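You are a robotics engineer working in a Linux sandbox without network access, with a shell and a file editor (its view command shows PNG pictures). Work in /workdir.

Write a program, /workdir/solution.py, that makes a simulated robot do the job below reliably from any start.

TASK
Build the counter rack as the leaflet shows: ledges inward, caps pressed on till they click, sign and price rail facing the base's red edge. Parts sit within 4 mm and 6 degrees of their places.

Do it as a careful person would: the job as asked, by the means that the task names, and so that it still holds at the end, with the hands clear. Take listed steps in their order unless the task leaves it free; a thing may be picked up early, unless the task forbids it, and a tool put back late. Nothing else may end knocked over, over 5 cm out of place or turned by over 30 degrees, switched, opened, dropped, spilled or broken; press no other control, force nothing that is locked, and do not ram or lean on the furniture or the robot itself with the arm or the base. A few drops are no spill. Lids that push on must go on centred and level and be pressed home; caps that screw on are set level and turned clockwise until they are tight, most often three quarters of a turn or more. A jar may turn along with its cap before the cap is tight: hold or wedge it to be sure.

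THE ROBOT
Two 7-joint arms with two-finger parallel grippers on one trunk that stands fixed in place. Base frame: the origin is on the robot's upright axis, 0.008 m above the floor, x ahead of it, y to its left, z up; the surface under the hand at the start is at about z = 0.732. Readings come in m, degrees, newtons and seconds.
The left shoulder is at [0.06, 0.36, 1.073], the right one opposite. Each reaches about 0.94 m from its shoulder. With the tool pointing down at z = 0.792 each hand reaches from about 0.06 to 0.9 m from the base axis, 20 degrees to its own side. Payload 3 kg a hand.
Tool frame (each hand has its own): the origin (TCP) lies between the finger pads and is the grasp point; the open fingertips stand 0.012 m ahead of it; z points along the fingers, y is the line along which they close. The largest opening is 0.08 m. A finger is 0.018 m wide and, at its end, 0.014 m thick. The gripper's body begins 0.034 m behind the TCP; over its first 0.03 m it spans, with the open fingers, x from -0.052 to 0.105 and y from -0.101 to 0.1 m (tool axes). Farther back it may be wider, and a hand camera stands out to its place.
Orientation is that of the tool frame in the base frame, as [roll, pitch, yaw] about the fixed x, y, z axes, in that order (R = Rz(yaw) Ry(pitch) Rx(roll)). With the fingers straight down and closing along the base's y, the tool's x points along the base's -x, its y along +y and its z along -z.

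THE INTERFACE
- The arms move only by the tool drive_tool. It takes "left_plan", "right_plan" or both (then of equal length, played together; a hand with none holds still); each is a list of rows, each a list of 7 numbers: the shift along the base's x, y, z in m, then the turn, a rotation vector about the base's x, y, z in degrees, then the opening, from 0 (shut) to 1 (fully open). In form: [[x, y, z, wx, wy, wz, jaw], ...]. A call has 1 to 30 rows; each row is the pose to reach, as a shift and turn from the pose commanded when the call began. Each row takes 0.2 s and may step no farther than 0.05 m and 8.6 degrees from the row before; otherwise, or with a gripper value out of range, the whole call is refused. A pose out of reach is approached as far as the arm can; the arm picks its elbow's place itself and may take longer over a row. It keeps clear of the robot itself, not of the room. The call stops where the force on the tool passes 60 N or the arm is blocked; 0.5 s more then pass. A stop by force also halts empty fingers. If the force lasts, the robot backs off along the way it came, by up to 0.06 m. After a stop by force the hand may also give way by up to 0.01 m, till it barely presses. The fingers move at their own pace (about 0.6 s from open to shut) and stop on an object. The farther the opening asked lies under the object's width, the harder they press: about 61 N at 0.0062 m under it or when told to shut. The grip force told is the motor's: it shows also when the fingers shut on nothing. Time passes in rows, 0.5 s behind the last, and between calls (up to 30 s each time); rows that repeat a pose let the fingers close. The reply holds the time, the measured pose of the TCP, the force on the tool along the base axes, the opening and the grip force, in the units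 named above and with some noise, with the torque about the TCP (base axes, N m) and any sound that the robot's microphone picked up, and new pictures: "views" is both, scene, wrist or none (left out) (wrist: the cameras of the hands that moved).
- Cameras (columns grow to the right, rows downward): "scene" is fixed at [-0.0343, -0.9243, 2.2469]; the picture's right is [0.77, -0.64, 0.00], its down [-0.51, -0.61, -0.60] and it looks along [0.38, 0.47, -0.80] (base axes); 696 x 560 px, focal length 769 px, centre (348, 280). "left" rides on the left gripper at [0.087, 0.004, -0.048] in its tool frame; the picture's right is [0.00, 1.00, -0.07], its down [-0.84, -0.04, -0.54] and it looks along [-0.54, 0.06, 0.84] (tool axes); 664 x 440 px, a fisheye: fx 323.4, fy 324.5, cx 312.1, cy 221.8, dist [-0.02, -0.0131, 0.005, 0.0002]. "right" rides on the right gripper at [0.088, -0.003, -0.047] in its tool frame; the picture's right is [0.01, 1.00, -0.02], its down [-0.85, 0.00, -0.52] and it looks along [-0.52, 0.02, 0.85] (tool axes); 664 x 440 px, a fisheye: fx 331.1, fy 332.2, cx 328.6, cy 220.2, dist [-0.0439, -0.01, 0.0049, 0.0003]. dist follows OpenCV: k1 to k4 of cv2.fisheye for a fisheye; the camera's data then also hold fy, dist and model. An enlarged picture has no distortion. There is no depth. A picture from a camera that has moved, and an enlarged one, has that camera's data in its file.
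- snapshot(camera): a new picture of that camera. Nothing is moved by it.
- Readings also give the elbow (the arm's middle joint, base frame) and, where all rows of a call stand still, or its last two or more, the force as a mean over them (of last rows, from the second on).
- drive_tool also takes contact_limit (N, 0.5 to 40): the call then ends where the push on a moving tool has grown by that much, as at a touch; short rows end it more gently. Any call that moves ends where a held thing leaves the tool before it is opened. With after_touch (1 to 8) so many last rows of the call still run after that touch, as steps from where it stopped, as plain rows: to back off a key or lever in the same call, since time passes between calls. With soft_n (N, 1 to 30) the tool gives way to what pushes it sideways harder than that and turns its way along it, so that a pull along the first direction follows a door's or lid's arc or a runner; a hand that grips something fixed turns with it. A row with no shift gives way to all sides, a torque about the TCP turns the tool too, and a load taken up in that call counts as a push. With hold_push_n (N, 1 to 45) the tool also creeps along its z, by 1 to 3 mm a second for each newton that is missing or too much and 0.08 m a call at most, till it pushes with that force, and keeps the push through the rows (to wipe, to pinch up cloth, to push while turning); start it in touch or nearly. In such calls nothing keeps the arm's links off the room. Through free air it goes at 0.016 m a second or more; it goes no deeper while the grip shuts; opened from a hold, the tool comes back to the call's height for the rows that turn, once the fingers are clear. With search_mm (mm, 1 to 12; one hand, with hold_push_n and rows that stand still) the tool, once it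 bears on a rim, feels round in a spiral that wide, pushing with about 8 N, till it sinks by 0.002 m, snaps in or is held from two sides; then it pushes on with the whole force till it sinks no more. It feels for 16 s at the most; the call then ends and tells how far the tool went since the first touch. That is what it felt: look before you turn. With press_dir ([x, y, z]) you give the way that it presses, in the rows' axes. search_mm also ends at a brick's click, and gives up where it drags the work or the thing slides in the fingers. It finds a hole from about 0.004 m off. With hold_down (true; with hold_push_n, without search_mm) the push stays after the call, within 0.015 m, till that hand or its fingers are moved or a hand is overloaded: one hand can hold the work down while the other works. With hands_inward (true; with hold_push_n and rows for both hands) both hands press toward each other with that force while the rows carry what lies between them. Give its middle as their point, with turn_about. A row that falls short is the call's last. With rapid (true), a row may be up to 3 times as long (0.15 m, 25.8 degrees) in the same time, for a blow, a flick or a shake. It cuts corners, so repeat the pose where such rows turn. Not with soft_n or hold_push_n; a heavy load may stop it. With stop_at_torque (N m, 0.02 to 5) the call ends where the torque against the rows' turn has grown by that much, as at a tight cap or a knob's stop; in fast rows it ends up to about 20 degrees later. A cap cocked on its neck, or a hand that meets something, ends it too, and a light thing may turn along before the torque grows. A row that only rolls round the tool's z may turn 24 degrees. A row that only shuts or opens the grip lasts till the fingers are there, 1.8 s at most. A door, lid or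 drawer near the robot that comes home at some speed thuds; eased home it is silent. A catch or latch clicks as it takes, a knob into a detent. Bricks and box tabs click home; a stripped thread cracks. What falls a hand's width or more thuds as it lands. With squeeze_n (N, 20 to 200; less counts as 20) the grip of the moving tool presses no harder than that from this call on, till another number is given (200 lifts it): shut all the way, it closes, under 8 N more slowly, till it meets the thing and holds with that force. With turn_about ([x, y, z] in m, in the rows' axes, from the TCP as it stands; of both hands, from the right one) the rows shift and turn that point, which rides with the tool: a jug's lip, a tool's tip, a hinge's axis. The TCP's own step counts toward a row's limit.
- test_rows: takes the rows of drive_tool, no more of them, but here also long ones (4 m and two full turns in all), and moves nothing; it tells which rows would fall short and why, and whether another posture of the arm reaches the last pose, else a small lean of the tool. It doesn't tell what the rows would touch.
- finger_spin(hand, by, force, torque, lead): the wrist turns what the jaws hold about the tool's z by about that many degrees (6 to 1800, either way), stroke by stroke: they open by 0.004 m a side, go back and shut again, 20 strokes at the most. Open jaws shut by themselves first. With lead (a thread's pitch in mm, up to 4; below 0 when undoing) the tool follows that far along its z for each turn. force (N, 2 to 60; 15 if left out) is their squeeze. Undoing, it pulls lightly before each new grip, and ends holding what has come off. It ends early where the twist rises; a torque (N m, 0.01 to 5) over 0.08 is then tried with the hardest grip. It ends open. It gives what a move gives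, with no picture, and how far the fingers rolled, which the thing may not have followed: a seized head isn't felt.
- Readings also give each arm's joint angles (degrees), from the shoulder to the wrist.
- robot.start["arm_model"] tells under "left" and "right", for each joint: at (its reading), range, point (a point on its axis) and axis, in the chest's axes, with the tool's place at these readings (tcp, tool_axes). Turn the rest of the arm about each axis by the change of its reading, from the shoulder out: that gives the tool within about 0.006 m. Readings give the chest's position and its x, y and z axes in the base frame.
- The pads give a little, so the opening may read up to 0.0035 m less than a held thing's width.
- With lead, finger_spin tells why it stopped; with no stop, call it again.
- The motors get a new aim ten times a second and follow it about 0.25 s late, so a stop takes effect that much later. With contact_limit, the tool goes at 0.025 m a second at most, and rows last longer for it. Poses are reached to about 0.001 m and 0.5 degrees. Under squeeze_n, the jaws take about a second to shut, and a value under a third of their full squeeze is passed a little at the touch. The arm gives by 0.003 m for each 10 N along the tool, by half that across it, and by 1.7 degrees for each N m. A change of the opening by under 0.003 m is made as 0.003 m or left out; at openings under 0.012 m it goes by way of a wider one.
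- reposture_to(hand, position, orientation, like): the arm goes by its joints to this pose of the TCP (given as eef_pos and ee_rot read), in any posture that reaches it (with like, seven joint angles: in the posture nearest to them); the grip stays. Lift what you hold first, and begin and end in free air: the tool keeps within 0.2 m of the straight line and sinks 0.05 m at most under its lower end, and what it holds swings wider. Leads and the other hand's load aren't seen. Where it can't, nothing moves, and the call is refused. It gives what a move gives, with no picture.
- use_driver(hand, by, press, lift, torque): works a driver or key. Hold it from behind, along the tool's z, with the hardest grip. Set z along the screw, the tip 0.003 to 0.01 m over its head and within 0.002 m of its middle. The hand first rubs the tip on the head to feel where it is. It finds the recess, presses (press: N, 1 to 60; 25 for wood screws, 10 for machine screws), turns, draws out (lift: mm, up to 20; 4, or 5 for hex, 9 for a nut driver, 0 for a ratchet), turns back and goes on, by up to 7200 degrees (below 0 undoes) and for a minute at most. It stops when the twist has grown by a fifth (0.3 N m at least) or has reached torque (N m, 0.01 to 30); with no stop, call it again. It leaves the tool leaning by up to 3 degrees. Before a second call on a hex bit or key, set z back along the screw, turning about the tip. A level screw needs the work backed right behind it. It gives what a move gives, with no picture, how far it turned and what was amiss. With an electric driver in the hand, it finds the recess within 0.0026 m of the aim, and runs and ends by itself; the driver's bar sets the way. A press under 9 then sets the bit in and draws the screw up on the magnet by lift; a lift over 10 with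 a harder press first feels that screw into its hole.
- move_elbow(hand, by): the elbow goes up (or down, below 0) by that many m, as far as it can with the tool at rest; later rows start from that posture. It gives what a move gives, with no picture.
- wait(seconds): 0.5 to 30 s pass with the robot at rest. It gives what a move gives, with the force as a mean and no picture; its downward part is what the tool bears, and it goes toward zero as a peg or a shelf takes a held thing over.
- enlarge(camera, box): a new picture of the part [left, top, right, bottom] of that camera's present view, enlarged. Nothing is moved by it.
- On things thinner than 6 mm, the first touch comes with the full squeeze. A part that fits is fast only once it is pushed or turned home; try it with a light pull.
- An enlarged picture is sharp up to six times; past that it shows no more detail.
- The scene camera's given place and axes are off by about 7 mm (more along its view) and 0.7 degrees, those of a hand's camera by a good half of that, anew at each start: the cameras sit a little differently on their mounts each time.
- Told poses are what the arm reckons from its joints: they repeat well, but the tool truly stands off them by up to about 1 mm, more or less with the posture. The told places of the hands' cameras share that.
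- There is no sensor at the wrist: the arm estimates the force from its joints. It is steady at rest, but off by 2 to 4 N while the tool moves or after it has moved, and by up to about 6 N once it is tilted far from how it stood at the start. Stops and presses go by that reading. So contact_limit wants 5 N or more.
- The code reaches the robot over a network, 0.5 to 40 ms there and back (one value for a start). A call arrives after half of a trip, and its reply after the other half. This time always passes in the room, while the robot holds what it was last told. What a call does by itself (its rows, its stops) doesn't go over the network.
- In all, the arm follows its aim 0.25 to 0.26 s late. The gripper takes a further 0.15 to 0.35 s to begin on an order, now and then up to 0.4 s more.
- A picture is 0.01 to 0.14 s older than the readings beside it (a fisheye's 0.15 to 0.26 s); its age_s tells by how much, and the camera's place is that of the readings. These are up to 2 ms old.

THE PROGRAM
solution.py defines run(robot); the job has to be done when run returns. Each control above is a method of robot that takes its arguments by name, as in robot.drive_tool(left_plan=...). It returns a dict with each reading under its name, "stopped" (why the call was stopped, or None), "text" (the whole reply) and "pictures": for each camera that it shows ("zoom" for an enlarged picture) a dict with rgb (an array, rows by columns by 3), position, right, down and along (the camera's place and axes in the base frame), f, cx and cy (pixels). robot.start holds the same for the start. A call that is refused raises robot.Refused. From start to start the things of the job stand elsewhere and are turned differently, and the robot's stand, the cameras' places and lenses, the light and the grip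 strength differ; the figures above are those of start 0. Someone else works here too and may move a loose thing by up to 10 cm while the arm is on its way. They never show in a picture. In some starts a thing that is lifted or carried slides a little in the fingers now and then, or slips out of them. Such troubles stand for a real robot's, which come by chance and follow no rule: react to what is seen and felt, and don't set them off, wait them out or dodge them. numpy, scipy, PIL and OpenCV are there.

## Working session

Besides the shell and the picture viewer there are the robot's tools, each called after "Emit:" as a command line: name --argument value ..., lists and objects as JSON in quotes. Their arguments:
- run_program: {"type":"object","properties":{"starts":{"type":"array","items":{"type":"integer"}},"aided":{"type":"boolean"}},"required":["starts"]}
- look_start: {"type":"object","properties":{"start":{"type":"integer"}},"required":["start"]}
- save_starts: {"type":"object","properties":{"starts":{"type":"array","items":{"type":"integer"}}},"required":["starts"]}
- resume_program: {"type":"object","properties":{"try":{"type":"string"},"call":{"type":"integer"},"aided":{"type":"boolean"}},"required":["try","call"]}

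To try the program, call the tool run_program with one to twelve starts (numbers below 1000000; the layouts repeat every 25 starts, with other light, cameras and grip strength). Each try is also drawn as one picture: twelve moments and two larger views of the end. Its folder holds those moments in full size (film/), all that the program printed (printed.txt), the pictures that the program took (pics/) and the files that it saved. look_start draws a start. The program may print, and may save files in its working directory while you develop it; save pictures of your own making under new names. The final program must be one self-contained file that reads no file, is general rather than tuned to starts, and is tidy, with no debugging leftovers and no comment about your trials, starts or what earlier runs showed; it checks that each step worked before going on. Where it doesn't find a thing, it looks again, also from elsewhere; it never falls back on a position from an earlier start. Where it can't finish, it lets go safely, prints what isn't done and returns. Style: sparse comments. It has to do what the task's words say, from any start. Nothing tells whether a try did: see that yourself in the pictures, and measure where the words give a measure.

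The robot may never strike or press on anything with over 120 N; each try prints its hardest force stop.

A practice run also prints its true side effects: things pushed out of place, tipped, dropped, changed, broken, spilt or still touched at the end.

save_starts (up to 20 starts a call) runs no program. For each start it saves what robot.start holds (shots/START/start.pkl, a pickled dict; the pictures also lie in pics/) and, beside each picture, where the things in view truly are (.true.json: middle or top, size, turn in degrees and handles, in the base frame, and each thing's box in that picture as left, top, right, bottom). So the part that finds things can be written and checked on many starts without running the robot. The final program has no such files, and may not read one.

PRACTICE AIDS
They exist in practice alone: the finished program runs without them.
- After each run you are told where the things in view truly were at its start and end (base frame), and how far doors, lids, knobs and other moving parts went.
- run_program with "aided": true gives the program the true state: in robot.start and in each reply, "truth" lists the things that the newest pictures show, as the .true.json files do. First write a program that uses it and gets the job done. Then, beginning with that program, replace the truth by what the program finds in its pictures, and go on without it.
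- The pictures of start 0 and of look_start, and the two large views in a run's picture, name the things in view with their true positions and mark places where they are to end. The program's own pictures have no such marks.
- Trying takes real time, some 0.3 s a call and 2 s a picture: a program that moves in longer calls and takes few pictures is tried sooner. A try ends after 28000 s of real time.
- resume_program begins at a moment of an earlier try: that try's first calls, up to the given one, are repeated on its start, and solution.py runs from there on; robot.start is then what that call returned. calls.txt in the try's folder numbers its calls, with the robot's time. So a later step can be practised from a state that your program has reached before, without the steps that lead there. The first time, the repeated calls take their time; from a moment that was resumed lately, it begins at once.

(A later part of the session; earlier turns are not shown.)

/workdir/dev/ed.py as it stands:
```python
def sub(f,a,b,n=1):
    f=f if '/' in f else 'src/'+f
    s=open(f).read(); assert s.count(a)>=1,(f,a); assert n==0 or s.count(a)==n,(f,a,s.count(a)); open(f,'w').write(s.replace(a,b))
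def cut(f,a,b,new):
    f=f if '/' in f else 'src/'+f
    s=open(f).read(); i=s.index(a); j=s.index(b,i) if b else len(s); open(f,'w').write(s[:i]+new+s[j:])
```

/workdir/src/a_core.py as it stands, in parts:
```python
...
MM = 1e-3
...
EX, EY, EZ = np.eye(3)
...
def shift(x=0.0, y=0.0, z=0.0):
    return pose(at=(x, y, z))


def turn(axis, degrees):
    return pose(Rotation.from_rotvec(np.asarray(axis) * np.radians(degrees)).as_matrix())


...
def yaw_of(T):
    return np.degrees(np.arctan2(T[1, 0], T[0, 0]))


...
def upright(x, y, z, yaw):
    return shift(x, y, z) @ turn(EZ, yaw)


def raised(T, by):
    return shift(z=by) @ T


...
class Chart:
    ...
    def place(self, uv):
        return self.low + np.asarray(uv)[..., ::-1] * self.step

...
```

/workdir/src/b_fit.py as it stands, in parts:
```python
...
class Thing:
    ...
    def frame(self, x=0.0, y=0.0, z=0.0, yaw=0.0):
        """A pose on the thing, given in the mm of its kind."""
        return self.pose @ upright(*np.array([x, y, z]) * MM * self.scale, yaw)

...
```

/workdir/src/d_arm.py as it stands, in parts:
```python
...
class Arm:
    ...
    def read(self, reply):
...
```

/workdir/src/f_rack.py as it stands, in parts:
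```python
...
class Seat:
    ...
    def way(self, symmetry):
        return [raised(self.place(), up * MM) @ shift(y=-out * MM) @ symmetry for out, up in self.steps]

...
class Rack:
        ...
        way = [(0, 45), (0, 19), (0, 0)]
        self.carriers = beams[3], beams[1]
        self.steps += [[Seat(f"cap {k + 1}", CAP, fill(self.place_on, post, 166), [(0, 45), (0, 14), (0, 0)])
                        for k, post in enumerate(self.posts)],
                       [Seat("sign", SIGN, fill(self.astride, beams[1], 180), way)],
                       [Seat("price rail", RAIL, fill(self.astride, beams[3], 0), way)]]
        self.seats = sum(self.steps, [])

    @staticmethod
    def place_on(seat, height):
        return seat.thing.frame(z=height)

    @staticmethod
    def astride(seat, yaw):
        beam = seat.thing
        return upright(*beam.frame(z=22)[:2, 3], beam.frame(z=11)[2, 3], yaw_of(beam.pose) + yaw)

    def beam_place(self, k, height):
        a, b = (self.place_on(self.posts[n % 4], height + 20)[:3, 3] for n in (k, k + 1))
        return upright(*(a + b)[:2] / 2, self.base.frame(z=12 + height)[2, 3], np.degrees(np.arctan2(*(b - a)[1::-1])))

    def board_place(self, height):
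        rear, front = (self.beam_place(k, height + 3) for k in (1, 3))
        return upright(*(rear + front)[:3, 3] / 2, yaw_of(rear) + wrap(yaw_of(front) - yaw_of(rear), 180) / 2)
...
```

```bash
cd /workdir && cat src/g_cell.py
```

```text
# ---------------------------------------------------------------- moving about and keeping stock

# Where a hand looks (x, y to its own side, height over the bench), from how far, and its yaw and pitch.
SURVEY = ((0.72, 0.52, 0, 0.45, 0, 10), (0.80, 0.47, 0.13, 0.38, 30, 0), (0.82, 0.38, 0.13, 0.38, 0, -3),
          (0.80, 0.33, 0.13, 0.38, -35, -3), (0.70, 0.22, 0, 0.48, 0, 20), (0.74, -0.02, 0, 0.45, -20, 3),
          (0.62, 0.10, 0, 0.34, -90, 25), (0.60, 0.22, 0, 0.36, -170, 25), (0.66, 0.32, 0, 0.42, -90, 0),
          (0.62, 0.34, 0, 0.36, 70, 15))
STOCK = ((POST, 4, 12), (LONG, 4, 0), (SHORT, 4, 0), (BOARD, 2, 0), (CAP, 4, 0), (RAIL, 1, 18), (SIGN, 1, 18))
IN_REACH = (0.43, -0.85), (1.02, 0.75)
CLEAR = 0.55


class Cell:
    """The two arms, and what is known of the things on the bench."""

    def __init__(self, robot):
        self.robot, self.arms = robot, [Arm(robot, hand) for hand in HANDS]
        self.bench, self.scale = Bench(0.74, [(-1, 0, 0)]), 1.0
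        self.stock, self.rack, self.palette = [], None, None
        self.sweeps = itertools.cycle(((0, 0), (-0.02, 12), (0.01, -12)))

    @property
    def things(self):
        return [thing for thing in self.stock if not thing.lost]

    @property
    def lost(self):
        return [thing for thing in self.stock if thing.lost]

    @property
    def loose(self):
        return [thing for thing in self.besides(*self.rack.things, *(arm.held for arm in self.arms)) if thing.kind.tint]

    def besides(self, *things):
        return [thing for thing in self.things if thing not in things]

    def other(self, arm):
        return self.arms[arm is self.arms[0]]

    def nearer_arm(self, point):
        return min(self.arms, key=lambda arm: np.linalg.norm(arm.shoulder - point) - bool(arm.held))

    def room(self, *without, parts=()):
        return Room([*self.besides(*without, *(arm.held for arm in self.arms)), *parts], self.bench)

    def follow(self, arm, goal, parts=()):
        distance, angle = apart(arm.aim, arm.pose)
        if distance > 2 * MM or angle > 1:
            arm.aim = arm.pose
        way = self.room(parts=[*parts, *self.other(arm).parts]).route(arm, arm.aim, goal)
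        if way is None:
            raise Trouble(f"the {arm.hand} arm has no clear way")
        for corner in way:
            arm.swing(corner)

    def travel(self, arm, goal):
        other = self.other(arm)
        if other.jaw and not other.stands_at(other.lookout):
            self.park(other)
        self.follow(arm, goal)

    def park(self, arm):
        home = tool_pose((0.38, arm.side * 0.55, 1.1))
        if not arm.stands_at(home):
            self.follow(arm, home)

    def is_free(self, room, arm, tool):
        return min(room.finger_gap(tool, 0.08), room.arm_gap(arm, tool)) >= AMPLE

    def watch(self, arm, points):
        """Pictures of the points on the rack, from the hand itself and from the other one, which looks from aside."""
        other = self.other(arm)
        if not other.stands_at(other.lookout):
            target, room = self.rack.base.frame(z=160)[:3, 3], self.room(parts=arm.parts)
            poses = [other.viewpoint(target, distance, -other.side * yaw, pitch)
                     for yaw in (45, 55, 65, 75) for pitch in (-25, -15, -5) for distance in (0.52, 0.58)]
            other.lookout = next((T for T in poses if other.strain(T) < 0.6 and self.is_free(room, other, T)), poses[-1])
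            self.follow(other, other.lookout)
            other.open_wide()
        return self.look_together(arm, points)

    def look_together(self, arm, points):
        arm.rest_for()
        other = self.other(arm)
        other.read(arm.reply)
        near, far = arm.look(points), other.look(points)
        near.blockers, far.blockers = other.parts, arm.parts
        return [near, far]

    def glance(self, arm, points=None):
        arm.rest_for()
        return arm.look(points)

    def inspect(self, points, count, distance, parts=()):
        """Pictures of the points from several sides."""
        target, room, views = (points.min(0) + points.max(0)) / 2, self.room(parts=parts), []
        arm = self.nearer_arm(target)
        self.park(self.other(arm))
        poses = np.array([arm.viewpoint(target, distance * far, yaw, pitch)
                          for far in (1, 1.25, 1.6) for yaw in range(0, 360, 20) for pitch in (-15, 0, 15)])
        eyes = (poses @ arm.camera)[:, :3, 3] - target
        strain = arm.strain(poses)
        cost = np.where(strain < 0.7, strain / 3 + np.linalg.norm(eyes, axis=1) / distance - unit(eyes)[:, 2], np.inf)
        while len(views) < count:
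            spins = arm.posture(poses).spin - arm.posture(arm.aim).spin
            k = np.argmin(cost + np.abs(spins) / 250 + 2 * np.linalg.norm((poses - arm.aim)[:, :3, 3], axis=1))
            if cost[k] == np.inf:
                raise Trouble("there is no free place to look from")
            cost[k] = np.inf
            if self.is_free(room, arm, poses[k]):
                self.follow(arm, poses[k], parts)
                arm.open_wide()
                views.append(self.glance(arm, points))
                views[-1].blockers = [arm.held.moved(arm.held.pose)] if arm.held else []
                cost += 3 * ramp(unit(eyes) @ unit(eyes[k]), 0.78, 1)
        return views

    def sweep(self):
        """Pictures of the whole bench, from other places each time."""
        views, (back, turned) = [], next(self.sweeps)
        for arm in self.arms:
            self.park(self.other(arm))
            for x, y, z, distance, yaw, pitch in SURVEY:
                target = np.array([x + back, arm.side * y, self.bench.level + z])
                goal = arm.viewpoint(target, distance, arm.side * yaw + turned, pitch)
                if arm.strain(goal) < 1 and self.is_free(self.room(), arm, goal):
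                    self.follow(arm, goal)
                    arm.open_wide()
                    views.append(self.glance(arm))
        return views

    def survey(self):
        views, calibration = self.sweep(), Calibration(self.bench.level)
        calibration.improve(views, Chart(*IN_REACH, 1.4 * MM), 24, 1.5 * MM)
        chart = Chart(*IN_REACH, 2 * MM)
        bases = locate(chart, views, BASE, 0.98, calibration.level, least=0.2)
        if not bases:
            raise Trouble("the base is not in sight")
        base = bases[0]
        size_up(views, base, calibration.level)
        boards = locate(chart, views, BOARD, base.scale, calibration.level, 2, bases)
        calibration.improve(views, Chart(*IN_REACH, 0.8 * MM), 5, 0.2 * MM, bases + boards)
        for arm in self.arms:
            arm.tune(*calibration.errors(arm.hand))
        size_up(views, base, calibration.level)
        level, self.scale, self.rack = calibration.level, base.scale, Rack(base)
        self.stock = [base, *find_leaflet(views, base)]
        for kind, count, height in STOCK:
            found = locate(chart, views, kind, self.scale, level + height * MM * self.scale, count, self.things)
            if not found:
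                raise Trouble(f"no {kind.name} is in sight")
            self.stock += found
            for _ in range(count - len(found)):
                self.stock.append(found[0].moved(found[0].pose))
                self.stock[-1].lost = True
            if kind is POST:
                middle = np.mean([post.pose[:2, 3] for post in found], axis=0)
                self.stock.append(Thing(POST_STAND, upright(*middle, level, yaw_of(found[0].pose)), self.scale))
            if height:
                self.stock += [Thing(POST_CUP if kind is POST else SIGN_STAND, t.pose, self.scale) for t in found]
        self.bench = find_bench(views, level, self.loose)
        posts = [thing for thing in self.loose if thing.kind is POST]
        close = self.inspect(np.concatenate([post.corners for post in posts]), 2, 0.3)
        for post in posts * 2:
            self.confirm(close, post)
        self.palette = Palette(views, self.things, self.bench)

    def confirm(self, views, thing):
        """Refits a loose thing, also which way round it stands; False if the views don't show it there."""
        others = self.besides(thing)
        guesses = [thing.turned(EZ, yaw) for yaw in {POST: QUARTERS, LONG: (0, 180), SHORT: (0, 180)}.get(thing.kind, [0])]
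        worth, best = best_fit(views, guesses, (2, 2, 0, 0, 0, 2), others, 3 * MM)
        print('   confirm',thing.kind.name,round(worth,2),(best.pose-thing.pose)[:2,3]*1e3,round(apart(thing.pose,best.pose)[1],2))
        if worth >= CLEAR:
            thing.pose = best.pose
        return worth >= CLEAR

    def shows(self, views, thing):
        """Whether the views would show enough of the thing to judge it."""
        points = thing.world(thing.kind.skin[::len(thing.kind.skin) // 40])
        shares = [in_sight(view, points, self.besides(thing), -0.5 * MM).mean() for view in views]
        return sum(share for share in shares if share > 0.4) > 1.2

    def search(self, thing):
        """Looks for a lost thing where it was last, then all over the bench, and checks on the things round it."""
        spot = np.append(thing.centre[:2], self.bench.level + 0.07)
        views = self.inspect(spot + box(0.17, 0.17, 0.07), 4, 0.34)
        if not self.recognise(views, thing, Chart(spot - 0.3, spot + 0.3, 3 * MM)):
            if not self.recognise(views + self.sweep(), thing, Chart(*IN_REACH, 4 * MM)):
                raise Trouble(f"a {thing.kind.name} is nowhere to be seen")
        for other in self.loose:
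            if other is not thing and self.shows(views, other):
                other.lost = not self.confirm(views, other)

    def recognise(self, views, thing, chart):
        """Finds the thing in the views and makes sure of it from close by."""
        riders = self.rack.things if thing is self.rack.base else [thing]
        known = self.besides(*riders)
        seats = [seat for seat in self.rack.open_seats() if seat.kind is thing.kind]
        hints = [thing.pose, thing.taken_from, *(seat.place() for seat in seats)]
        worth, seen = hunt(Haze(self.palette, chart, views, thing.kind, known), views, thing, known, hints)
        if worth < 0.3:
            return False
        parts = [rider.moved(seen.pose @ inv(thing.pose) @ rider.pose) for rider in riders]
        points = np.concatenate([seen.corners + offset for offset in box(0.012, 0.012, 0.0)])
        close = self.inspect(points, 3, 0.19 + seen.radius / 2, parts)
        chart = Chart(points.min(0) - 0.06, points.max(0) + 0.06, 2 * MM)
        haze = Haze(self.palette, chart, close + best_views(views, seen, known, 3), thing.kind, known)
        worth, seen = hunt(haze, close + views, thing, known, [seen.pose, *hints])
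        if worth < CLEAR:
            return False
        if thing is self.rack.base:
            seen.pose = upright(*seen.pose[:2, 3], self.bench.level, yaw_of(seen.pose))
        motion, thing.lost = seen.pose @ inv(thing.pose), False
        for rider in riders:
            rider.pose = motion @ rider.pose
        for seat in seats:
            if seat.kind is not CAP and seat.holds(thing):
                seat.thing, thing.pose = thing, seat.nearest(thing)
        return True

    def check_seat(self, views, seat):
        """Whether the views show the seat's part sitting in it."""
        thing, others = seat.thing, self.besides(seat.thing)
        leans = (-3.5, 0, 3.5) if thing.kind is SIGN else [0]
        guesses = [thing.moved(thing.frame(z=13) @ turn(EX, lean) @ inv(thing.frame(z=13)) @ thing.pose) for lean in leans]
        worth, seen = best_fit(views, guesses, (2, 2, 2, 1.5, 1.5, 1.5), others)
        D=inv(seat.nearest(seen))@seen.pose;print('   seated',seat.name,round(worth,2),D[:3,3]*1e3,np.degrees(rotvec(D[:3,:3])),round(faces_right(views, seen, others),2))
        return worth >= CLEAR and seat.holds(seen) and faces_right(views, seen, others) >= 0

    def check_rack(self, count):
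        """Looks the rack over, refits it and gives up the parts that don't sit in their seats."""
        views = self.inspect(self.rack.corners, count, 0.3)
        before=self.rack.base.pose
        worth = self.rack.track(views, self.things, 8 * MM)
        print('   rack',round(worth,2),(self.rack.base.pose-before)[:2,3]*1e3,round(apart(self.rack.base.pose,before)[1],2))
        if worth < CLEAR:
            self.rack.base.lost = True
            raise Trouble("the rack is not where it was")
        self.rack.take_up_play(views, self.things)
        for seat in self.rack.seats[::-1]:
            if seat.thing and not seat.clicked and self.shows(views, seat.thing) and not self.check_seat(views, seat):
                if self.rack.bears_nothing(seat):
                    seat.thing.lost, seat.thing = True, None
                    raise Trouble(f"the {seat.name} does not sit right")
```

```bash
cd /workdir && cat src/h_handle.py
```

```text
# ---------------------------------------------------------------- handling

class Fitter(Cell):
    """Takes, passes, sets down and mounts parts."""

    def __init__(self, robot):
        super().__init__(robot)
        self.reserved, self.planned = [], []

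    def source(self, arm, thing, grasps, room=None):
        tools = [[hover(thing, grasp, by) for by in (0.04, 0)] for grasp in grasps]
        return Station(room or self.room(), arm, grasps, tools)

    def targets(self, arm, grasps, seats, leeway=0.0):
        room = self.room()
        return [(Station(room, arm, grasps, carrying(grasps, seat.way(symmetry)), leeway), seat, symmetry)
                for seat in seats for symmetry in seat.kind.symmetries]

    def seize(self, arm, thing, grasp):
        """Shuts the fingers on the thing, after a last look at it."""
        expected = thing.pose
        with arm.attempt(hover(thing, grasp, 0)):
            self.travel(arm, hover(thing, grasp, 0.04))
            if not self.confirm([self.glance(arm, thing.corners)], thing):
                thing.lost = True
                raise Trouble(f"a {thing.kind.name} is not where it was")
            if apart(thing.pose, expected)[1] > 10:
                raise Trouble(f"a {thing.kind.name} stands another way round")
            roomy = self.room().finger_gap(hover(thing, grasp, 2 * MM), opening(grasp.width, True)) > 2.9 * MM
            arm.jaw = opening(grasp.width, roomy)
            arm.go(hover(thing, grasp, 0.024))
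            arm.trim(0.7 * MM)
            if arm.reaches(hover(thing, grasp, 0), 5 * MM):
                arm.set_jaw(0.0)
                print('   width %.1f %.1f'%(arm.width*1e3,grasp.width*1e3))
                if max(MM, 0.6 * grasp.width - 3 * MM) < arm.width < grasp.width + 4.5 * MM:
                    return
                arm.set_jaw(opening(max(grasp.width, arm.width)))
            thing.lost = True
            arm.go(hover(thing, grasp, 0.04))
            raise Trouble(f"the fingers missed a {thing.kind.name}")

    def take(self, arm, thing, grasp):
        print('take',thing.kind.name,arm.hand,thing.centre,round(tilt_of(thing.pose)),grasp.tool[:3,3]*1e3,grasp.tool[:3,2])
        self.seize(arm, thing, grasp)
        thing.taken_from = thing.pose
        lift = (hover(thing, grasp, 0.035) - hover(thing, grasp, 0))[:3, 3]
        arm.take_hold(thing, grasp)
        # A leaning grip swings the thing's foot aside, and its stand with it: bring both back first.
        swung = (thing.pose - thing.taken_from)[:3, 3] * (1, 1, 0)
        if np.linalg.norm(swung) > 3 * MM:
            arm.go(pose(at=-swung) @ arm.aim, step=5 * MM)
        arm.go(pose(at=lift) @ arm.aim, step=8 * MM)
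        if tilt_of(thing.taken_from) > 8:
            self.check_grip(arm, [self.glance(arm, thing.corners)], rolled=True)

    def check_grip(self, arm, views, rolled=False):
        """Measures how the thing sits between the fingers."""
        thing, tool, others = arm.held, arm.pose, self.besides(arm.held)
        play = 0.4 * len(views) ** 2
        worth, best = best_fit(views, [thing.moved(thing.pose)], (play, 0.25, play, 0.25, play, 0.25), others, 2.5 * MM, tool)
        each=[support([view], [best], others) for view in views]
        if min(each) < 0.8:
            guesses = [thing.moved(tool @ shift(x * MM, 0, z * MM) @ turn(EY, pitch) @ arm.grip)
                       for x, z, pitch in itertools.product((-6, 0, 6), (0, 5), range(-15, 16, 5))]
            if rolled:
                guesses += [thing.turned(thing.kind.length, roll) for roll in range(-60, 61, 15)]
            play = 3 if rolled else 0.25
            slid_worth, slid = best_fit(views, guesses, (4, play, 4, 2 * play, 4, play), others, 4 * MM, tool)
            print('   slid?',round(slid_worth,2))
            if slid_worth > worth + 0.1:
                worth, best = slid_worth, slid
        D=inv(tool)@best.pose@inv(arm.grip);print('   grip %.2f'%worth,np.array(each),D[:3,3]*1e3,np.degrees(rotvec(D[:3,:3])))
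        if worth > CLEAR:
            arm.grip, thing.pose = inv(tool) @ best.pose, best.pose

    def bring(self, arm, seat, symmetry, k):
        return seat.way(symmetry)[k] @ inv(arm.grip)

    def line_up(self, arm):
        """Measures the rack and the held thing against each other."""
        near, far = self.watch(arm, np.vstack([self.rack.corners, arm.held.corners]))
        before=self.rack.base.pose;aim=far.pose
        worth = self.rack.track([near], self.things, 2.5 * MM)
        self.rack.register(far, self.things)
        print('   track %.2f %.2f'%(worth,support([far],self.rack.things[:5],self.things)),(self.rack.base.pose-before)[:2,3]*1e3,round(apart(self.rack.base.pose,before)[1],2),round(apart(aim,far.pose)[1],2))
        if max(worth, support([far], self.rack.things[:5], self.things)) < CLEAR:
            raise Trouble("the rack has moved")
        self.rack.take_up_play([near, far], self.things)
        self.check_grip(arm, [near, far])

    def insert(self, arm, seat, symmetry, passed):
        """Brings the held thing along the seat's way, lining it up before each narrow place."""
        for k in range(len(seat.steps) - 1):
            if k == 0 or seat.steps[k][0] == seat.steps[k - 1][0]:
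                self.line_up(arm)
                tools = carrying([arm.hold], seat.way(symmetry))
                if not best_grasp(Station(self.room(), arm, [arm.hold], tools, 1.5 * MM))[1]:
                    raise Trouble(f"the {seat.name} has shifted in the fingers")
                arm.go(self.bring(arm, seat, symmetry, k))
                arm.trim()
            passed.append(self.bring(arm, seat, symmetry, k))
            goal = self.bring(arm, seat, symmetry, k + 1)
            arrived = arm.reaches(goal) or print('   touch',arm.force,(arm.pose-goal)[:3,3]*1e3) or arm.reaches(goal)
            D=inv(seat.way(symmetry)[k+1])@arm.held.pose;print('   leg',k,D[:3,3]*1e3,np.degrees(rotvec(D[:3,:3])),arm.force)
            if not arrived:
                raise Trouble(f"the {seat.name} does not go in")

    def press_home(self, arm):
        """Presses down, harder and harder, till a click is heard."""
        top = arm.aim
        while not arm.heard_click and arm.force[2] < 48 and (top - arm.pose)[2, 3] < 5 * MM and apart(top, arm.aim)[0] < 0.04:
            if arm.drive([raised(arm.aim, -2.5 * MM)]):
                break
        print('   pressed',arm.heard_click,arm.force,(top-arm.pose)[2,3]*1e3)
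        arm.go(top, step=6 * MM)
        return arm.heard_click

    def press_with_tips(self, arm, cap):
        tool = pose(arm.aim[:3, :3], cap.frame(z=16)[:3, 3]) @ shift(z=-12 * MM)
        arm.set_jaw(0.0)
        arm.go(raised(tool, 0.012))
        arm.reaches(tool, 2 * MM)
        self.press_home(arm)
        arm.go(raised(tool, 0.04))
        arm.open_wide()

    def mount(self, arm, seat, symmetry):
        thing, passed = arm.held, []
        print('mount',seat.name,arm.hand)
        with arm.attempt(self.bring(arm, seat, symmetry, -1)):
            self.travel(arm, self.bring(arm, seat, symmetry, 0))
            arm.heard = ""
            try:
                self.insert(arm, seat, symmetry, passed)
                if thing.kind is CAP:
                    self.press_home(arm)
                arm.let_go()
                seat.thing, thing.pose = thing, seat.place() @ symmetry
            finally:
                arm.go(*passed[::-1], step=0.012)
        if thing.kind is CAP and not arm.heard_click:
            self.press_with_tips(arm, thing)
        seat.clicked = arm.heard_click
        near, far = self.watch(arm, self.rack.corners)
        self.rack.register(far, self.things)
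        if not self.check_seat([near, far], seat):
            raise Trouble(f"the {seat.name} may not sit right")

    def meeting_spots(self):
        """Points in the air over the bench for passing things, each with a cost."""
        base, spots = self.rack.base, []
        for x, y, z in itertools.product((0.56, 0.64), (-0.24, -0.12, 0, 0.12, 0.24), (0.2, 0.33)):
            spot = np.array([x, y, self.bench.level + z])
            over_rack = np.all(np.abs(base.local(spot)[:2]) < (0.14, 0.19))
            if self.bench.margin(spot) > 0.05 and (z > 0.3 or not over_rack):
                spots.append((spot, over_rack + z))
        return spots

    def plan_passing(self, giver, hold, seats):
        """Cost, the other hand's grasp and where they can meet; a grasp that can mount the thing comes first."""
        taker = self.other(giver)
        grasps = [grasp for grasp in grasps_for(seats[0].kind, self.scale) if np.allclose(grasp.tool, inv(grasp.grip))]
        meeting = Meeting(self.meeting_spots(), giver, hold, taker, grasps)
        cost, grasp = min((best_grasp(target, meeting) for target, _, _ in self.targets(taker, grasps, seats)), key=first)
        if not grasp:
            cost, grasp = best_grasp(meeting)
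            cost += 10
        return cost, grasp, meeting

    def pass_over(self, giver, seats):
        """Passes the held thing to the other hand; False if the hands have no way to meet."""
        taker, thing, room = self.other(giver), giver.held, self.room()
        _, grasp, meeting = self.plan_passing(giver, giver.hold, seats)
        for _, place in meeting.ranked(grasp) if grasp else []:
            tools = place @ inv(giver.grip), place @ grasp.tool
            if (room.arm_gap(giver, tools[0]) >= AMPLE and room.arm_gap(taker, tools[1]) >= AMPLE
                    and Room(giver.limbs(tools[0])).hand_gap(taker, tools[1]) >= AMPLE
                    and Room(taker.limbs(tools[1])).hand_gap(giver, tools[0]) >= AMPLE):
                break
        else:
            return False
        print('pass',place[:3,3],tools[0][:3,2],tools[1][:3,2],grasp.tool[:3,3]*1e3)
        self.park(taker)
        self.follow(giver, tools[0])
        taker.jaw = opening(grasp.width, True)
        self.follow(taker, tools[1] @ shift(z=-0.05))
        self.check_grip(giver, self.look_together(giver, thing.corners), rolled=True)
        tool = thing.pose @ grasp.tool
        taker.go(tool @ shift(z=-0.03))
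        taker.trim()
        if taker.reaches(tool):
            taker.set_jaw(0.0)
        print('   width %.1f %.1f'%(taker.width*1e3,grasp.width*1e3),taker.force)
        leaver = taker
        if not taker.jaw and abs(taker.width - grasp.width) < 3 * MM:
            taker.take_hold(thing, grasp)
            leaver = giver
        leaver.let_go()
        leaver.go(leaver.aim @ shift(z=-0.05), step=0.012)
        self.park(leaver)
        if leaver is taker:
            raise Trouble(f"the other hand missed the {thing.kind.name}")
        return True

    def free_places(self, thing, attitude, clearance):
        """Poses for the thing on bare bench, those close to other things and to the thing itself first."""
        chart = Chart(*IN_REACH, 2 * MM)
        free = np.ones(chart.shape, np.uint8)
        for points in [*self.reserved, *(other.corners for other in self.besides(thing))]:
            cv2.fillConvexPoly(free, cv2.convexHull(np.int32(chart.pixel(points).round())), 0)
        space = ndimage.distance_transform_edt(np.pad(free, 1))[1:-1, 1:-1] * chart.step
        space = np.float32(np.minimum(space, self.bench.margin(chart.xy)))
        spots, places, costs = chart.xy[::4, ::4], [], []
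        spots = spots[space[::4, ::4] >= min(clearance, space[::4, ::4].max())]
        for yaw in range(0, 360, 15):
            T = turn(EZ, yaw) @ pose(attitude)
            outline = thing.moved(T).world(np.vstack([thing.kind.skin[::25], thing.kind.corners]))
            gaps = sample(space, chart.pixel(spots[:, None] + outline[:, :2]))
            cost = 6 * gaps.mean(1) + np.linalg.norm(spots - thing.pose[:2, 3], axis=1) + 3e-4 * apart(T, thing.pose)[1]
            cost += 0.5 * ramp(self.bench.margin(spots), 0.09, 0.02) ** 2
            places += [pose(T[:3, :3], (*spot, self.bench.level - outline[:, 2].min())) for spot in spots[gaps.min(1) > clearance]]
            costs += list(cost[gaps.min(1) > clearance])
        return np.reshape(places, (-1, 4, 4))[np.argsort(costs)]

    def handy_places(self, arm, thing, hold, attitude, clearances=(0.021,)):
        """The free places where the hand can set the thing down, and take it again once the rack stands."""
        room = self.room(thing, parts=self.planned)
        for clearance in clearances:
            places = self.free_places(thing, attitude, clearance)
            tools = np.stack([raised(places, 0.04), places], axis=1) @ inv(hold.grip)
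            reach = np.linalg.norm(places[:, :2, 3] - arm.shoulder[:2], axis=1)
            easy = np.flatnonzero((reach < 0.77) & (arm.strain(tools[:, 1]) < 0.9))
            if len(easy):
                bare = Station(Room([], self.bench), arm, [hold], tools[easy[:1]], 2 * MM).crowding(0)
                for k in sorted(easy[::len(easy) // 3000 + 1], key=lambda k: reach[k] > 0.7) if bare < np.inf else []:
                    if best_grasp(Station(room, arm, [hold], tools[[k]], 2 * MM * (bare > 0)))[0] < hold.cost + bare + 3:
                        yield places[k]

    def set_down(self, arm, place):
        thing = arm.held
        print('set down',thing.kind.name,place[:2,3],round(tilt_of(place)))
        with arm.attempt(place @ inv(arm.grip)):
            self.travel(arm, raised(place, 0.04) @ inv(arm.grip))
        self.check_grip(arm, [self.glance(arm, thing.corners)])
        arm.reaches(raised(place, 6 * MM) @ inv(arm.grip), 5 * MM)
        arm.reaches(raised(place, -0.5 * MM) @ inv(arm.grip), 2 * MM)
        arm.let_go()
        arm.go(raised(arm.aim, 0.04), step=0.012)
        thing.pose = place
        if not self.confirm([self.glance(arm, thing.corners)], thing):
            thing.lost = True
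            raise Trouble(f"a {thing.kind.name} did not stay as it was set down")
```

```bash
cd /workdir && cat src/j_job.py; cat dev/debug.py dev/lib.py dev/s.sh dev/p.sh dev/tilt.py dev/show.py dev/ed.py
```

```text
# ---------------------------------------------------------------- the job

PATIENCE = 50


def footprint(points):
    return cv2.convexHull(np.float32(points[:, :2] / MM))


def cross(a, b):
    return cv2.intersectConvexConvex(a, b)[0] > 0


class Job(Fitter):
    def __init__(self, robot):
        super().__init__(robot)
        self.sited, self.doubtful = False, False

    def strays(self):
        """The loose things that have tumbled or lie on the rack, the topmost first."""
        base = footprint(self.rack.base.corners)
        found = [thing for thing in self.loose if tilt_of(thing.pose) > 8 or cross(footprint(thing.corners), base)]
        return sorted(found, key=lambda thing: -thing.centre[2])

    def covers_others(self, thing):
        return any(cross(footprint(thing.corners), footprint(other.corners))
                   for other in [self.rack.base, *self.loose] if other is not thing)

    def places_aside(self, arm, thing, hold):
        for rest in sorted(thing.kind.resting_poses(), key=lambda T: -T[2, :3] @ thing.pose[2, :3])[:3]:
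            yield from self.handy_places(arm, thing, hold, rest[:3, :3])

    def set_down_somewhere(self, arm, places):
        """Sets the held thing down at the first of the places that it has a way to; False if there is none."""
        room, tried = self.room(), []
        for place in places:
            if all(np.any(np.greater(apart(place, other), (0.03, 20))) for other in tried):
                if room.route(arm, arm.aim, raised(place, 0.04) @ inv(arm.grip)):
                    self.set_down(arm, place)
                    return True
                tried.append(place)
            if len(tried) > 12:
                break
        return False

    def take_away(self, thing):
        """Takes a thing that is in the way, if a hand can and has room to put it aside."""
        for arm in self.arms[::1 if thing.kind in (BOARD, RAIL, SIGN) else -1]:
            _, grasp = best_grasp(self.source(arm, thing, all_grasps(thing)))
            if grasp and next(self.places_aside(arm, thing, grasp), None) is not None:
                self.take(arm, thing, grasp)
                return True
        return False

    def remoteness(self, centre):
        """What it costs the hands to build the rack there."""
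        return sum((max(0, np.linalg.norm((centre - arm.shoulder)[:2]) - easy) / 0.02) ** 2
                   for arm, easy in zip(self.arms, (0.72, 0.685)))

    def plan_site(self):
        """Where to slide the base so that both hands reach it: its poses on the way and the ground it covers."""
        base, best = self.rack.base, (np.inf,)
        outline = base.world(box(0.103, 0.148, 0.0))
        others = [(thing.kind, footprint(thing.corners)) for thing in self.besides(*self.rack.things)]
        for x, y, bent in itertools.product(np.arange(0.56, 0.75, 0.005), np.arange(-0.12, 0.15, 0.005), (0, 1)):
            move = np.append((x, y) - base.pose[:2, 3], 0)
            cost = self.remoteness(base.pose[:3, 3] + move) + np.linalg.norm(move) + 2 * abs(move[1]) + 0.1 * bent
            if cost < best[0] and self.bench.margin(outline + move).min() > 0:
                moves = [0 * move, move * (1, 1 - bent, 1), move]
                ground = [np.vstack([base.corners + a, outline + b]) for a, b in zip(moves, moves[1:])]
                cost += sum({LONG: 1, SHORT: 1, CAP: 0.7, BOARD: 3}.get(kind, np.inf) for kind, hull in others
                            if any(cross(hull, footprint(points)) for points in ground))
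                if cost < best[0]:
                    best = cost, [pose(at=m) @ base.pose for m in moves], ground
        if best[0] == np.inf:
            raise Trouble("the base can't be brought within reach")
        return best[1:]

    def slide_base(self, way):
        base, room = self.rack.base, self.room(*self.rack.things)
        for arm in self.arms:
            grasps = [grasp for grasp in grasps_for(BASE, self.scale) if arm.side * base.pose[1, :3] @ grasp.tool[:3, 3] > 0]
            _, grasp = best_grasp(self.source(arm, base, grasps), Station(room, arm, grasps, carrying(grasps, way)))
            if grasp:
                self.seize(arm, base, grasp)
        stops = [raised(way[0], 4 * MM), *(raised(T, 4 * MM) for T in way[1:]), way[-1]]
        moves = filled_in([way[0], *stops], 7 * MM) @ inv(way[0])
        holders = [arm for arm in self.arms if not arm.jaw]
        base.lost = True
        if not holders or drive_arms(self.robot, {arm: moves @ arm.aim for arm in holders}):
            raise Trouble("the base does not slide")
        base.lost = False
        for thing in self.rack.things:
            thing.pose = moves[-1] @ thing.pose
        for arm in holders:
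            arm.let_go()
            arm.go(raised(arm.aim, 0.04))
            arm.lookout = None
        self.check_rack(2)

    def prepare_site(self):
        """Clears the base's way and the space round it, and then slides it within reach of both hands."""
        base = self.rack.base
        way, ground = self.plan_site()
        self.planned = finished_rack(base.moved(way[-1])).things[:-2]
        self.reserved = [self.planned[0].world(box(0.11, 0.17, 0.0)), *ground]
        print('base',base.pose[:2,3],[T[:2,3] for T in way[1:]],round(self.remoteness(way[-1][:3,3]),1))
        for thing in self.strays() + sorted(self.loose, key=lambda thing: (-thing.radius, thing.centre[1])):
            in_way = any(cross(footprint(thing.corners), footprint(points)) for points in ground)
            if (in_way or self.shut_in(thing)) and self.take_away(thing):
                return
            if in_way:
                raise Trouble(f"a {thing.kind.name} can't be cleared out of the base's way")
        self.slide_base(way)
        self.sited, self.reserved = apart(base.pose, way[-1])[0] < 0.012, self.reserved[:1]

    def shut_in(self, thing):
        """Whether the rack would stand too close to the thing to take it."""
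        if np.linalg.norm(thing.centre - self.planned[0].centre) > 0.35:
            return False
        arm, grasps = self.nearer_arm(thing.centre), all_grasps(thing)
        now, later = (best_grasp(self.source(arm, thing, grasps, self.room(self.rack.base, parts=parts)))[0]
                      for parts in ([], self.planned))
        return later > now + 2.5

    def fetch(self, seats):
        """Takes the next part, after any that has strayed."""
        for thing in self.strays():
            if thing.kind is seats[0].kind and (plan := self.choose([thing], seats)):
                break
            if self.covers_others(thing) and self.take_away(thing):
                return
        else:
            plan = self.choose([thing for thing in self.loose if thing.kind is seats[0].kind], seats)
        if not plan:
            raise Trouble(f"no hand can take a {seats[0].kind.name}")
        arm, thing, grasp, seats = plan
        self.take(arm, thing, grasp)
        self.deliver(arm, seats)

    def choose(self, things, seats):
        """Which part to take, and how: arm, thing, grasp and the seats that it is meant for."""
        plans, grasps = {}, all_grasps(things[0]) if len(things) == 1 else grasps_for(seats[0].kind, self.scale)
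        for arm in self.arms:
            sources = [self.source(arm, thing, grasps) for thing in things]
            for target, seat, _ in self.targets(arm, grasps, seats):
                for i, source in enumerate(sources):
                    cost, grasp = best_grasp(target, source)
                    if cost < plans.get((i, seats.index(seat)), [np.inf])[0]:
                        plans[i, seats.index(seat)] = cost, arm, things[i], grasp, [seat]
        costs = [[plans.get((i, j), [99])[0] for j in range(len(seats))] for i in range(len(things))]
        print('   costs',np.round(costs,1).tolist())
        chosen = [plans[pair] for pair in zip(*linear_sum_assignment(costs)) if pair in plans and plans[pair][0] < 9]
        if chosen:
            return min(chosen, key=lambda plan: np.linalg.norm(plan[2].centre - plan[1].shoulder))[1:]
        plans = [(*self.plan_detour(arm, thing, seats), seats) for arm in self.arms for thing in things]
        cost, *plan = min(plans, key=first)
        return plan if cost < np.inf else None

    def plan_detour(self, arm, thing, seats):
        """Cost and way to take a thing that has to change its grip before it can be mounted."""
        best = np.inf, arm, thing, None
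        source = self.source(arm, thing, all_grasps(thing))
        for _ in range(25):
            cost, grasp = best_grasp(source)
            if cost >= best[0]:
                break
            cost += 0 if from_above(grasp) else min(self.plan_passing(arm, grasp, seats)[0], 30)
            best = min(best, (cost, arm, thing, grasp), key=first)
            source.shun(hover(thing, grasp, 0), np.inf)
        return best

    def deliver(self, arm, seats):
        """Mounts the held thing, or changes the grip on it, or puts it aside if it isn't due."""
        thing = arm.held
        if self.sited and seats and thing.kind is seats[0].kind:
            cost, seat, symmetry = min(((best_grasp(target)[0], seat, symmetry) for target, seat, symmetry
                                        in self.targets(arm, [arm.hold], seats, 1.2 * MM)), key=first)
            if cost < 3 * MISSED + 1:
                return self.mount(arm, seat, symmetry)
            if from_above(arm.hold) and self.set_down_somewhere(arm, self.places_to_regrip(arm, seats)):
                return
            if self.pass_over(arm, seats):
                return
        if not self.set_down_somewhere(arm, self.places_aside(arm, thing, arm.hold)):
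            raise Trouble(f"there is no room to put a {thing.kind.name} down")

    def places_to_regrip(self, arm, seats):
        """Places to stand the held thing on, from which a hand can take it straight to a seat."""
        thing, grasps = arm.held, grasps_for(arm.held.kind, self.scale)
        targets = [target for taker in self.arms for target, _, _ in self.targets(taker, grasps, seats)]
        targets, tried = [target for target in targets if best_grasp(target)[1]], []
        for place in self.handy_places(arm, thing, arm.hold, np.eye(3), (0.06, 0.035, 0.021)):
            if all(np.any(np.greater(apart(place, other), (0.03, 40))) for other in tried):
                tried.append(place)
                stood = thing.moved(place)
                sources = {taker: self.source(taker, stood, grasps, self.room(parts=[stood])) for taker in self.arms}
                if any(best_grasp(target, sources[target.arm])[0] < min(best_grasp(target)[0] + 2, 8.5) for target in targets):
                    yield place

    def step(self):
        """Does what the state of the work calls for next."""
        holder = next((arm for arm in self.arms if arm.held), None)
        for arm in self.arms:
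            if not arm.held and not arm.jaw:
                arm.let_go()
        if not self.palette:
            self.survey()
        elif self.lost:
            self.search(max(self.lost, key=lambda thing: thing.radius))
        elif self.doubtful:
            self.check_rack(4 if self.rack.things[1:] else 2)
            self.doubtful = False
            if self.sited and not self.rack.things[1:]:
                self.sited = apart(self.rack.base.pose, self.planned[0].pose)[0] < 0.015
        elif holder:
            self.deliver(holder, self.rack.open_seats())
        elif not self.sited:
            self.prepare_site()
        else:
            self.fetch(self.rack.open_seats())

    def build(self):
        """Works till the rack is complete and looked over, or till it makes no more headway."""
        headway, patience = 0, PATIENCE
        while patience > 0:
            patience -= 1
            try:
                if self.palette and not self.rack.open_seats() and not self.lost:
                    self.check_rack(4)
                    return True
                self.step()
            except Exception as trouble:
                print(f"Setback: {trouble}")
                if not isinstance(trouble,Trouble): print(__import__('traceback').format_exc()[-900:])
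                self.doubtful, patience = bool(self.palette), patience - 2
            if self.rack and len(self.rack.things) + self.sited > headway:
                headway, patience = len(self.rack.things) + self.sited, PATIENCE
        return False

    def withdraw(self):
        for arm in sorted(self.arms, key=lambda arm: not arm.held):
            try:
                if arm.held:
                    self.deliver(arm, [])
                elif not arm.jaw:
                    arm.let_go()
                self.park(arm)
            except (Trouble, self.robot.Refused) as trouble:
                print(f"Setback: {trouble}")


def run(robot):
    job = Job(robot)
    done = job.build()
    job.withdraw()
    if done:
        print("The rack is built.")
    elif job.rack:
        print("Not done:", ", ".join(seat.name for seat in job.rack.seats if not seat.thing) or "the last check")
    else:
        print("Not done: the whole rack, as its parts were not found")


# ---- debug harness
import pickle,time,traceback
np.set_printoptions(precision=2,suppress=True,linewidth=170)
_run=run;LOG=[];VIEWS=[];JOB=[];CALLS=[0]
_init=Job.__init__
def _i(self,robot): _init(self,robot);JOB.append(self)
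Job.__init__=_i
_look=Arm.look
def _l(self,*a,**k):
    v=_look(self,*a,**k);j=JOB[0]
    if len(LOG)==20:
        for e,w in zip(LOG,VIEWS): e['view'].update(pose=w.pose,eye=w.eye);w.cache={}
    d=dict(v.__dict__,cache={},blockers=[],rgb=cv2.imencode('.jpg',v.rgb,[cv2.IMWRITE_JPEG_QUALITY,97,cv2.IMWRITE_JPEG_SAMPLING_FACTOR,cv2.IMWRITE_JPEG_SAMPLING_FACTOR_444])[1])
    VIEWS.append(v) if len(VIEWS)<20 else 0
    LOG.append(dict(view=d,arms=[(a.pose,a.width) for a in j.arms],call=CALLS[0],by=[f.name for f in traceback.extract_stack()[-6:-1]],held=j.things.index(self.held) if self.held else None,grip=self.grip,
        lost=[(t.kind.name,t.pose,t.taken_from) for t in j.lost],bench=(j.bench.level,j.bench.sides),
        things=[(t.kind.name,t.pose,t.scale,len(t.kind.skin)) for t in j.things]))
    return v
Arm.look=_l
class Spy:
    def __init__(self,robot): self._r=robot;self.start=robot.start;self.Refused=robot.Refused;self.f=open('trace.txt','w');self.truth=[];self.h='left'
    def __getattr__(self,name):
        def call(**k):
            r=getattr(self._r,name)(**k);CALLS[0]+=1
            h=self.h=k['hand'] if 'hand' in k else 'left' if 'left_plan' in k else 'right' if 'right_plan' in k else self.h
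            extra=[l for l in r['text'].split('\n') if not l.startswith(('left_','right_','left joints','right joints','time_s','chest'))]
            if name!='enlarge': print(CALLS[0],name,r.get('time_s'),traceback.extract_stack()[-3].name,h,r.get(h+'_eef_pos'),r.get(h+'_contact_force'),r.get(h+'_gripper_width'),' '.join(extra)[:300],file=self.f)
            if 'heard' in r['text']: print('  HEARD',re.findall('heard.*',r['text']))
            if 'leant' in r['text']: print('  LEANT',re.findall('.*leant.*',r['text']))
            if r.get('truth'): self.truth.append((CALLS[0],r['truth']))
            return r
        return call
DROPS={}
DROP=[None,None];DICE=[];DROPPED=[]
_take=Fitter.take
def _t(self,arm,thing,grasp):
    if not DICE: DICE.append(np.random.default_rng(int(self.robot.start['pictures']['scene']['rgb'].sum())%100000))
    d=DICE[0];DROP[:]=None,thing
    if thing not in DROPPED and d.random()<DROPS.get(thing.kind.name,0): DROP[0]=int(d.choice([d.integers(4,14),d.integers(10,48)]))
    _take(self,arm,thing,grasp)
Fitter.take=_t
_drive=drive_arms
def drive_arms(robot,plans,**o):
    a=next(iter(plans));P=list(plans[a])
    if a.held and a.held is DROP[1] and DROP[0] is not None and not o and len(P):
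        n=DROP[0];DROP[0]-=len(P)
        if DROP[0]<0:
            DROP[0]=None;DROPPED.append(a.held);P=(P+P[-1:]*3)[:n+3][:30];rows=a.rows(P)
            for r in rows[-3:]: r[6]=min(1,(a.width+.014)/.08)
            print('DROP',a.held.kind.name,n,a.held.moved(P[-2]@a.grip).centre)
            a.read(robot.drive_tool(**{a.hand+'_plan':rows}));a.aim=P[-1]
            return _drive(robot,{a:[a.aim]}) or 'regripped'
    return _drive(robot,plans,**o)
_print=print
def print(*a,**k):
    if 'file' in k: _print(*a,**k)
    else: _print('[%d/%d]'%(CALLS[0],len(LOG)),*a,**k)
def run(robot):
    spy=Spy(robot);t0=time.time();c0=time.process_time()
    try: _run(spy)
    except Exception: print(traceback.format_exc()[-1500:])
    pickle.dump(dict(log=LOG,truth=spy.truth),open('log.pkl','wb'));spy.f.close()
    _print('\n'*3000,'\nreal %.0f cpu %.0f mem %d'%(time.time()-t0,time.process_time()-c0,__import__('resource').getrusage(0).ru_maxrss/1024))
import sys,pickle,time,glob
for f in sorted(glob.glob('src/*.py')): exec(compile(open(f).read(),f,'exec'))
np.set_printoptions(precision=2,suppress=True,linewidth=170)
_m=open('dev/meas.py').read()
exec(_m[_m.index('def overlay'):_m.index('def measure')]+_m[_m.index('def data'):])
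ALLK=[BASE,POST,LONG,SHORT,BOARD,CAP,RAIL,SIGN,LEAFLET,POST_STAND,POST_CUP,SIGN_STAND]
def kind_of(n,k): return min([K for K in ALLK if K.name==n],key=lambda K:abs(len(K.skin)-k))
class Log:
    def __init__(s,run):
        D=pickle.load(open(f'runs/{run}/log.pkl','rb'));s.L=D['log'];s.truth=dict(D['truth'])
    def view(s,i):
        v=View.__new__(View);v.__dict__=dict(s.L[i]['view'],cache={});v.rgb=cv2.imdecode(v.rgb,1);return v
    def things(s,i): return [Thing(kind_of(n,k),T,c) for n,T,c,k in s.L[i]['things']]
class Fake:
    Refused=RuntimeError
    def __init__(s,n=0): s.start=pickle.load(open(f'shots/{n}/start.pkl','rb'))
# summary of a run: sh dev/s.sh 016
for d in runs/$1_start*; do echo "== $d seated $(grep -c seated $d/printed.txt)"; grep -E "Setback|touch|pressed F|LEANT|hunt|Error|Trouble:|DROP|pass|built|Not done|^real" $d/printed.txt | cut -c1-140 | head -${2:-20}; done
# sh dev/p.sh 017_0 from to [t]: printed lines between two call numbers (t: trace too)
d=runs/$(echo $1 | sed 's/_/_start/')
( awk -F'[[/]' -v a=$2 -v b=$3 '$2>=a && $2<=b {print $2, $0}' $d/printed.txt | grep -v seated; [ -n "$4" ] && awk -v a=$2 -v b=$3 '$1>=a && $1<=b {$2="";$3="";$4="";print $1,$0}' $d/trace.txt ) | sort -s -n -k1,1 | cut -d' ' -f2- | cut -c1-${W:-140}
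import pickle,sys,glob
for d in sorted(glob.glob(f'runs/{sys.argv[1]}_start*')):
    D=pickle.load(open(d+'/log.pkl','rb'));out={}
    for c,t in D['truth']:
        for x in t:
            if 'sign' in x['name'] or 'rail' in x['name']:
                o=out.setdefault(x['name'][-4:],[])
                if not o or o[-1][1]!=x.get('tilt'): o.append((c,x.get('tilt')))
    last=max(D['truth'][-30:],key=lambda k:(len(k[1]),k[0]))[1]
    print(d[5:],{k:' '.join('%d:%s'%p for p in v[-int(sys.argv[2]):]) for k,v in out.items()},' '.join(x['name'].split()[-2][:2]+str(x.get('tilt')) for x in sorted(last,key=lambda x:x['centre'][2]) if x.get('tilt')))
# python3 dev/show.py [kind] run:i,j run:k ...  -> pics/m1.png
exec(open('dev/lib.py').read())
import os
args=sys.argv[1:];name=None if ':' in args[0] else args.pop(0);ims=[];S=int(os.environ.get('S',440))
for a in args:
    r,ix=a.split(':');L=Log(r.replace('_','_start'))
    for i in map(int,ix.split(',')):
        v=L.view(i);T=L.things(i)
        if name:
            t=min([t for t in T if t.kind.name.startswith(name)],key=lambda t:min(np.linalg.norm(t.centre-p[:3,3]) for p,w in L.L[i]['arms']))
            ims.append(overlay(v,[t],T,S,pts=t.corners))
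        else: ims.append(cv2.resize(v.rgb[...,::-1],(S,S),interpolation=cv2.INTER_AREA))
sheet(ims,cols=int(os.environ.get('C',3)))
def sub(f,a,b,n=1):
    f=f if '/' in f else 'src/'+f
    s=open(f).read(); assert s.count(a)>=1,(f,a); assert n==0 or s.count(a)==n,(f,a,s.count(a)); open(f,'w').write(s.replace(a,b))
def cut(f,a,b,new):
    f=f if '/' in f else 'src/'+f
    s=open(f).read(); i=s.index(a); j=s.index(b,i) if b else len(s); open(f,'w').write(s[:i]+new+s[j:])
```

```bash
cd /workdir && export OMP_NUM_THREADS=1 && cp -r src data/src_bak2 && cat > /tmp/f1.py <<'EOF'
exec(open('dev/ed.py').read())
cut('f_rack.py','    @staticmethod\n    def astride','    def beam_place','''    @staticmethod
    def astride(seat, yaw):
        """On a beam, which the board on its ledge tips inward as far as the pockets allow."""
        beam = seat.thing
        top = upright(*beam.frame(z=22)[:3, 3], yaw_of(beam.pose))
        return top @ turn(EX, -3.5) @ shift(z=-11 * MM * beam.scale) @ turn(EZ, yaw)

''')
sub('f_rack.py','return [raised(self.place(), up * MM) @ shift(y=-out * MM) @ symmetry for out, up in self.steps]','return [self.place() @ shift(0, -out * MM, up * MM) @ symmetry for out, up in self.steps]')
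EOF
python3 /tmp/f1.py; S=330 C=3 python3 dev/show.py 017_10:240,241,242 017_5:157,158,159,190,191,192; for s in 0 2 3 5 6 9; do echo == $s; grep -E "seated (sign|price)" runs/017_start$s/printed.txt; done; python3 dev/tilt.py 017 4
```

```text
== 0
[907/189]    seated sign 0.83 [ 0.32 -0.12 -0.06] [ 3.79 -0.19 -0.05] 0.62
[958/201]    seated sign 0.88 [ 0.48 -0.75  0.82] [ 3.7  -0.03 -0.09] 2.19
[995/208]    seated price rail 0.72 [-1.05  2.76  1.04] [1.69 1.01 0.44] 0.43
[1014/212]    seated price rail 0.81 [0.47 2.26 0.68] [ 0.33  0.07 -0.15] 0.98
[1014/212]    seated sign 0.9 [ 0.45 -0.58  0.89] [ 3.75 -0.01 -0.17] 2.18
== 2
[1314/253]    seated sign 0.92 [-0.08  0.77  0.8 ] [ 3.91 -0.06 -0.27] 0.75
[1343/260]    seated price rail 0.67 [ 1.54 -1.11  5.64] [ 3.47 -0.11 -0.07] 0.6
[1364/264]    seated price rail 0.89 [0.16 0.7  0.79] [-3.47 -0.01  0.36] 1.18
[1364/264]    seated sign 0.72 [-0.12  1.28  0.48] [ 4.95  0.06 -0.1 ] 1.95
== 3
[893/175]    seated sign 0.89 [-0.37  0.69  0.41] [ 3.65 -0.1  -0.16] 0.6
[926/182]    seated price rail 0.87 [-0.08  0.89  1.21] [-2.84  0.02 -0.05] 0.46
[945/186]    seated price rail 0.84 [-0.26  0.67  0.74] [-3.05 -0.03  0.13] 1.59
[945/186]    seated sign 0.92 [ 0.35 -0.37  0.74] [ 3.57 -0.04 -0.19] 2.3
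== 5
[1143/233]    seated sign 0.91 [0.46 0.93 0.83] [ 3.82 -0.02 -0.03] 0.73
[1174/240]    seated price rail 0.79 [0.22 1.41 1.13] [-0.99  0.31  0.1 ] 0.6
[1193/244]    seated price rail 0.85 [0.23 0.5  0.62] [-3.47 -0.01  0.01] 1.45
[1193/244]    seated sign 0.93 [0.7  1.42 0.74] [ 5.8   0.   -0.13] 2.1
== 6
[930/190]    seated sign 0.82 [-0.43  1.43  0.41] [ 3.81 -0.   -0.18] 0.66
[959/197]    seated price rail 0.62 [0.61 0.6  4.41] [ 4.8  -2.31 -1.7 ] 0.44
[976/201]    seated price rail 0.73 [0.84 1.92 0.73] [-0.67 -0.02  0.14] 0.62
[976/201]    seated sign 0.79 [-0.11  1.05  0.68] [ 3.74  0.01 -0.01] 2.0
== 9
[1017/200]    seated sign 0.87 [0.43 0.82 0.3 ] [ 3.98 -0.04  0.4 ] 0.63
[1069/212]    seated sign 0.88 [0.43 0.9  1.05] [ 3.94 -0.03  0.41] 1.52
[1112/220]    seated price rail 0.67 [-1.27  3.01  1.22] [ 1.99 -0.15 -0.17] 0.44
[1130/224]    seated price rail 0.75 [0.71 2.   1.12] [ 0.37  0.01 -0.03] 1.05
[1130/224]    seated sign 0.84 [1.45 0.29 0.95] [3.85 0.03 0.43] 2.05
017_start0 {'sign': '888:2 891:1 901:0 903:3', 'rail': '980:1 989:0 991:4 992:3'} lo3 sh2 lo3 sh3 lo3 sh3 sh3 lo3 pr3 he3
017_start10 {'sign': '1:0', 'rail': '1:0'} sh3 sh3 lo4 lo4 lo4 lo4 sh3 sh3
017_start2 {'sign': '1293:0 1308:1 1310:4 1338:8', 'rail': '1:0 1339:4'} lo4 sh4 lo4 sh3 lo4 sh4 sh3 lo4 pr4 he8
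017_start3 {'sign': '872:0 889:4 921:3 922:4', 'rail': '912:1 920:0 921:1 922:3'} lo4 sh3 lo4 sh3 lo3 sh3 sh3 lo4 pr3 he4
017_start5 {'sign': '1116:6 1127:0 1139:4 1169:6', 'rail': '1151:3 1154:2 1155:0 1170:3'} lo4 lo4 sh3 sh3 sh3 lo3 lo4 sh3 pr3 he6
017_start6 {'sign': '909:0 918:1 919:0 926:4', 'rail': '939:2 942:1 953:0 955:4'} lo4 sh4 sh3 lo4 ra1 lo4 sh3 lo4 sh4 pr4 he4
017_start9 {'sign': '996:24 997:1 1001:0 1013:4', 'rail': '1090:2 1093:1 1105:0 1108:4'} lo4 lo4 sh4 sh3 sh4 lo4 lo4 sh4 pr4 he4
```

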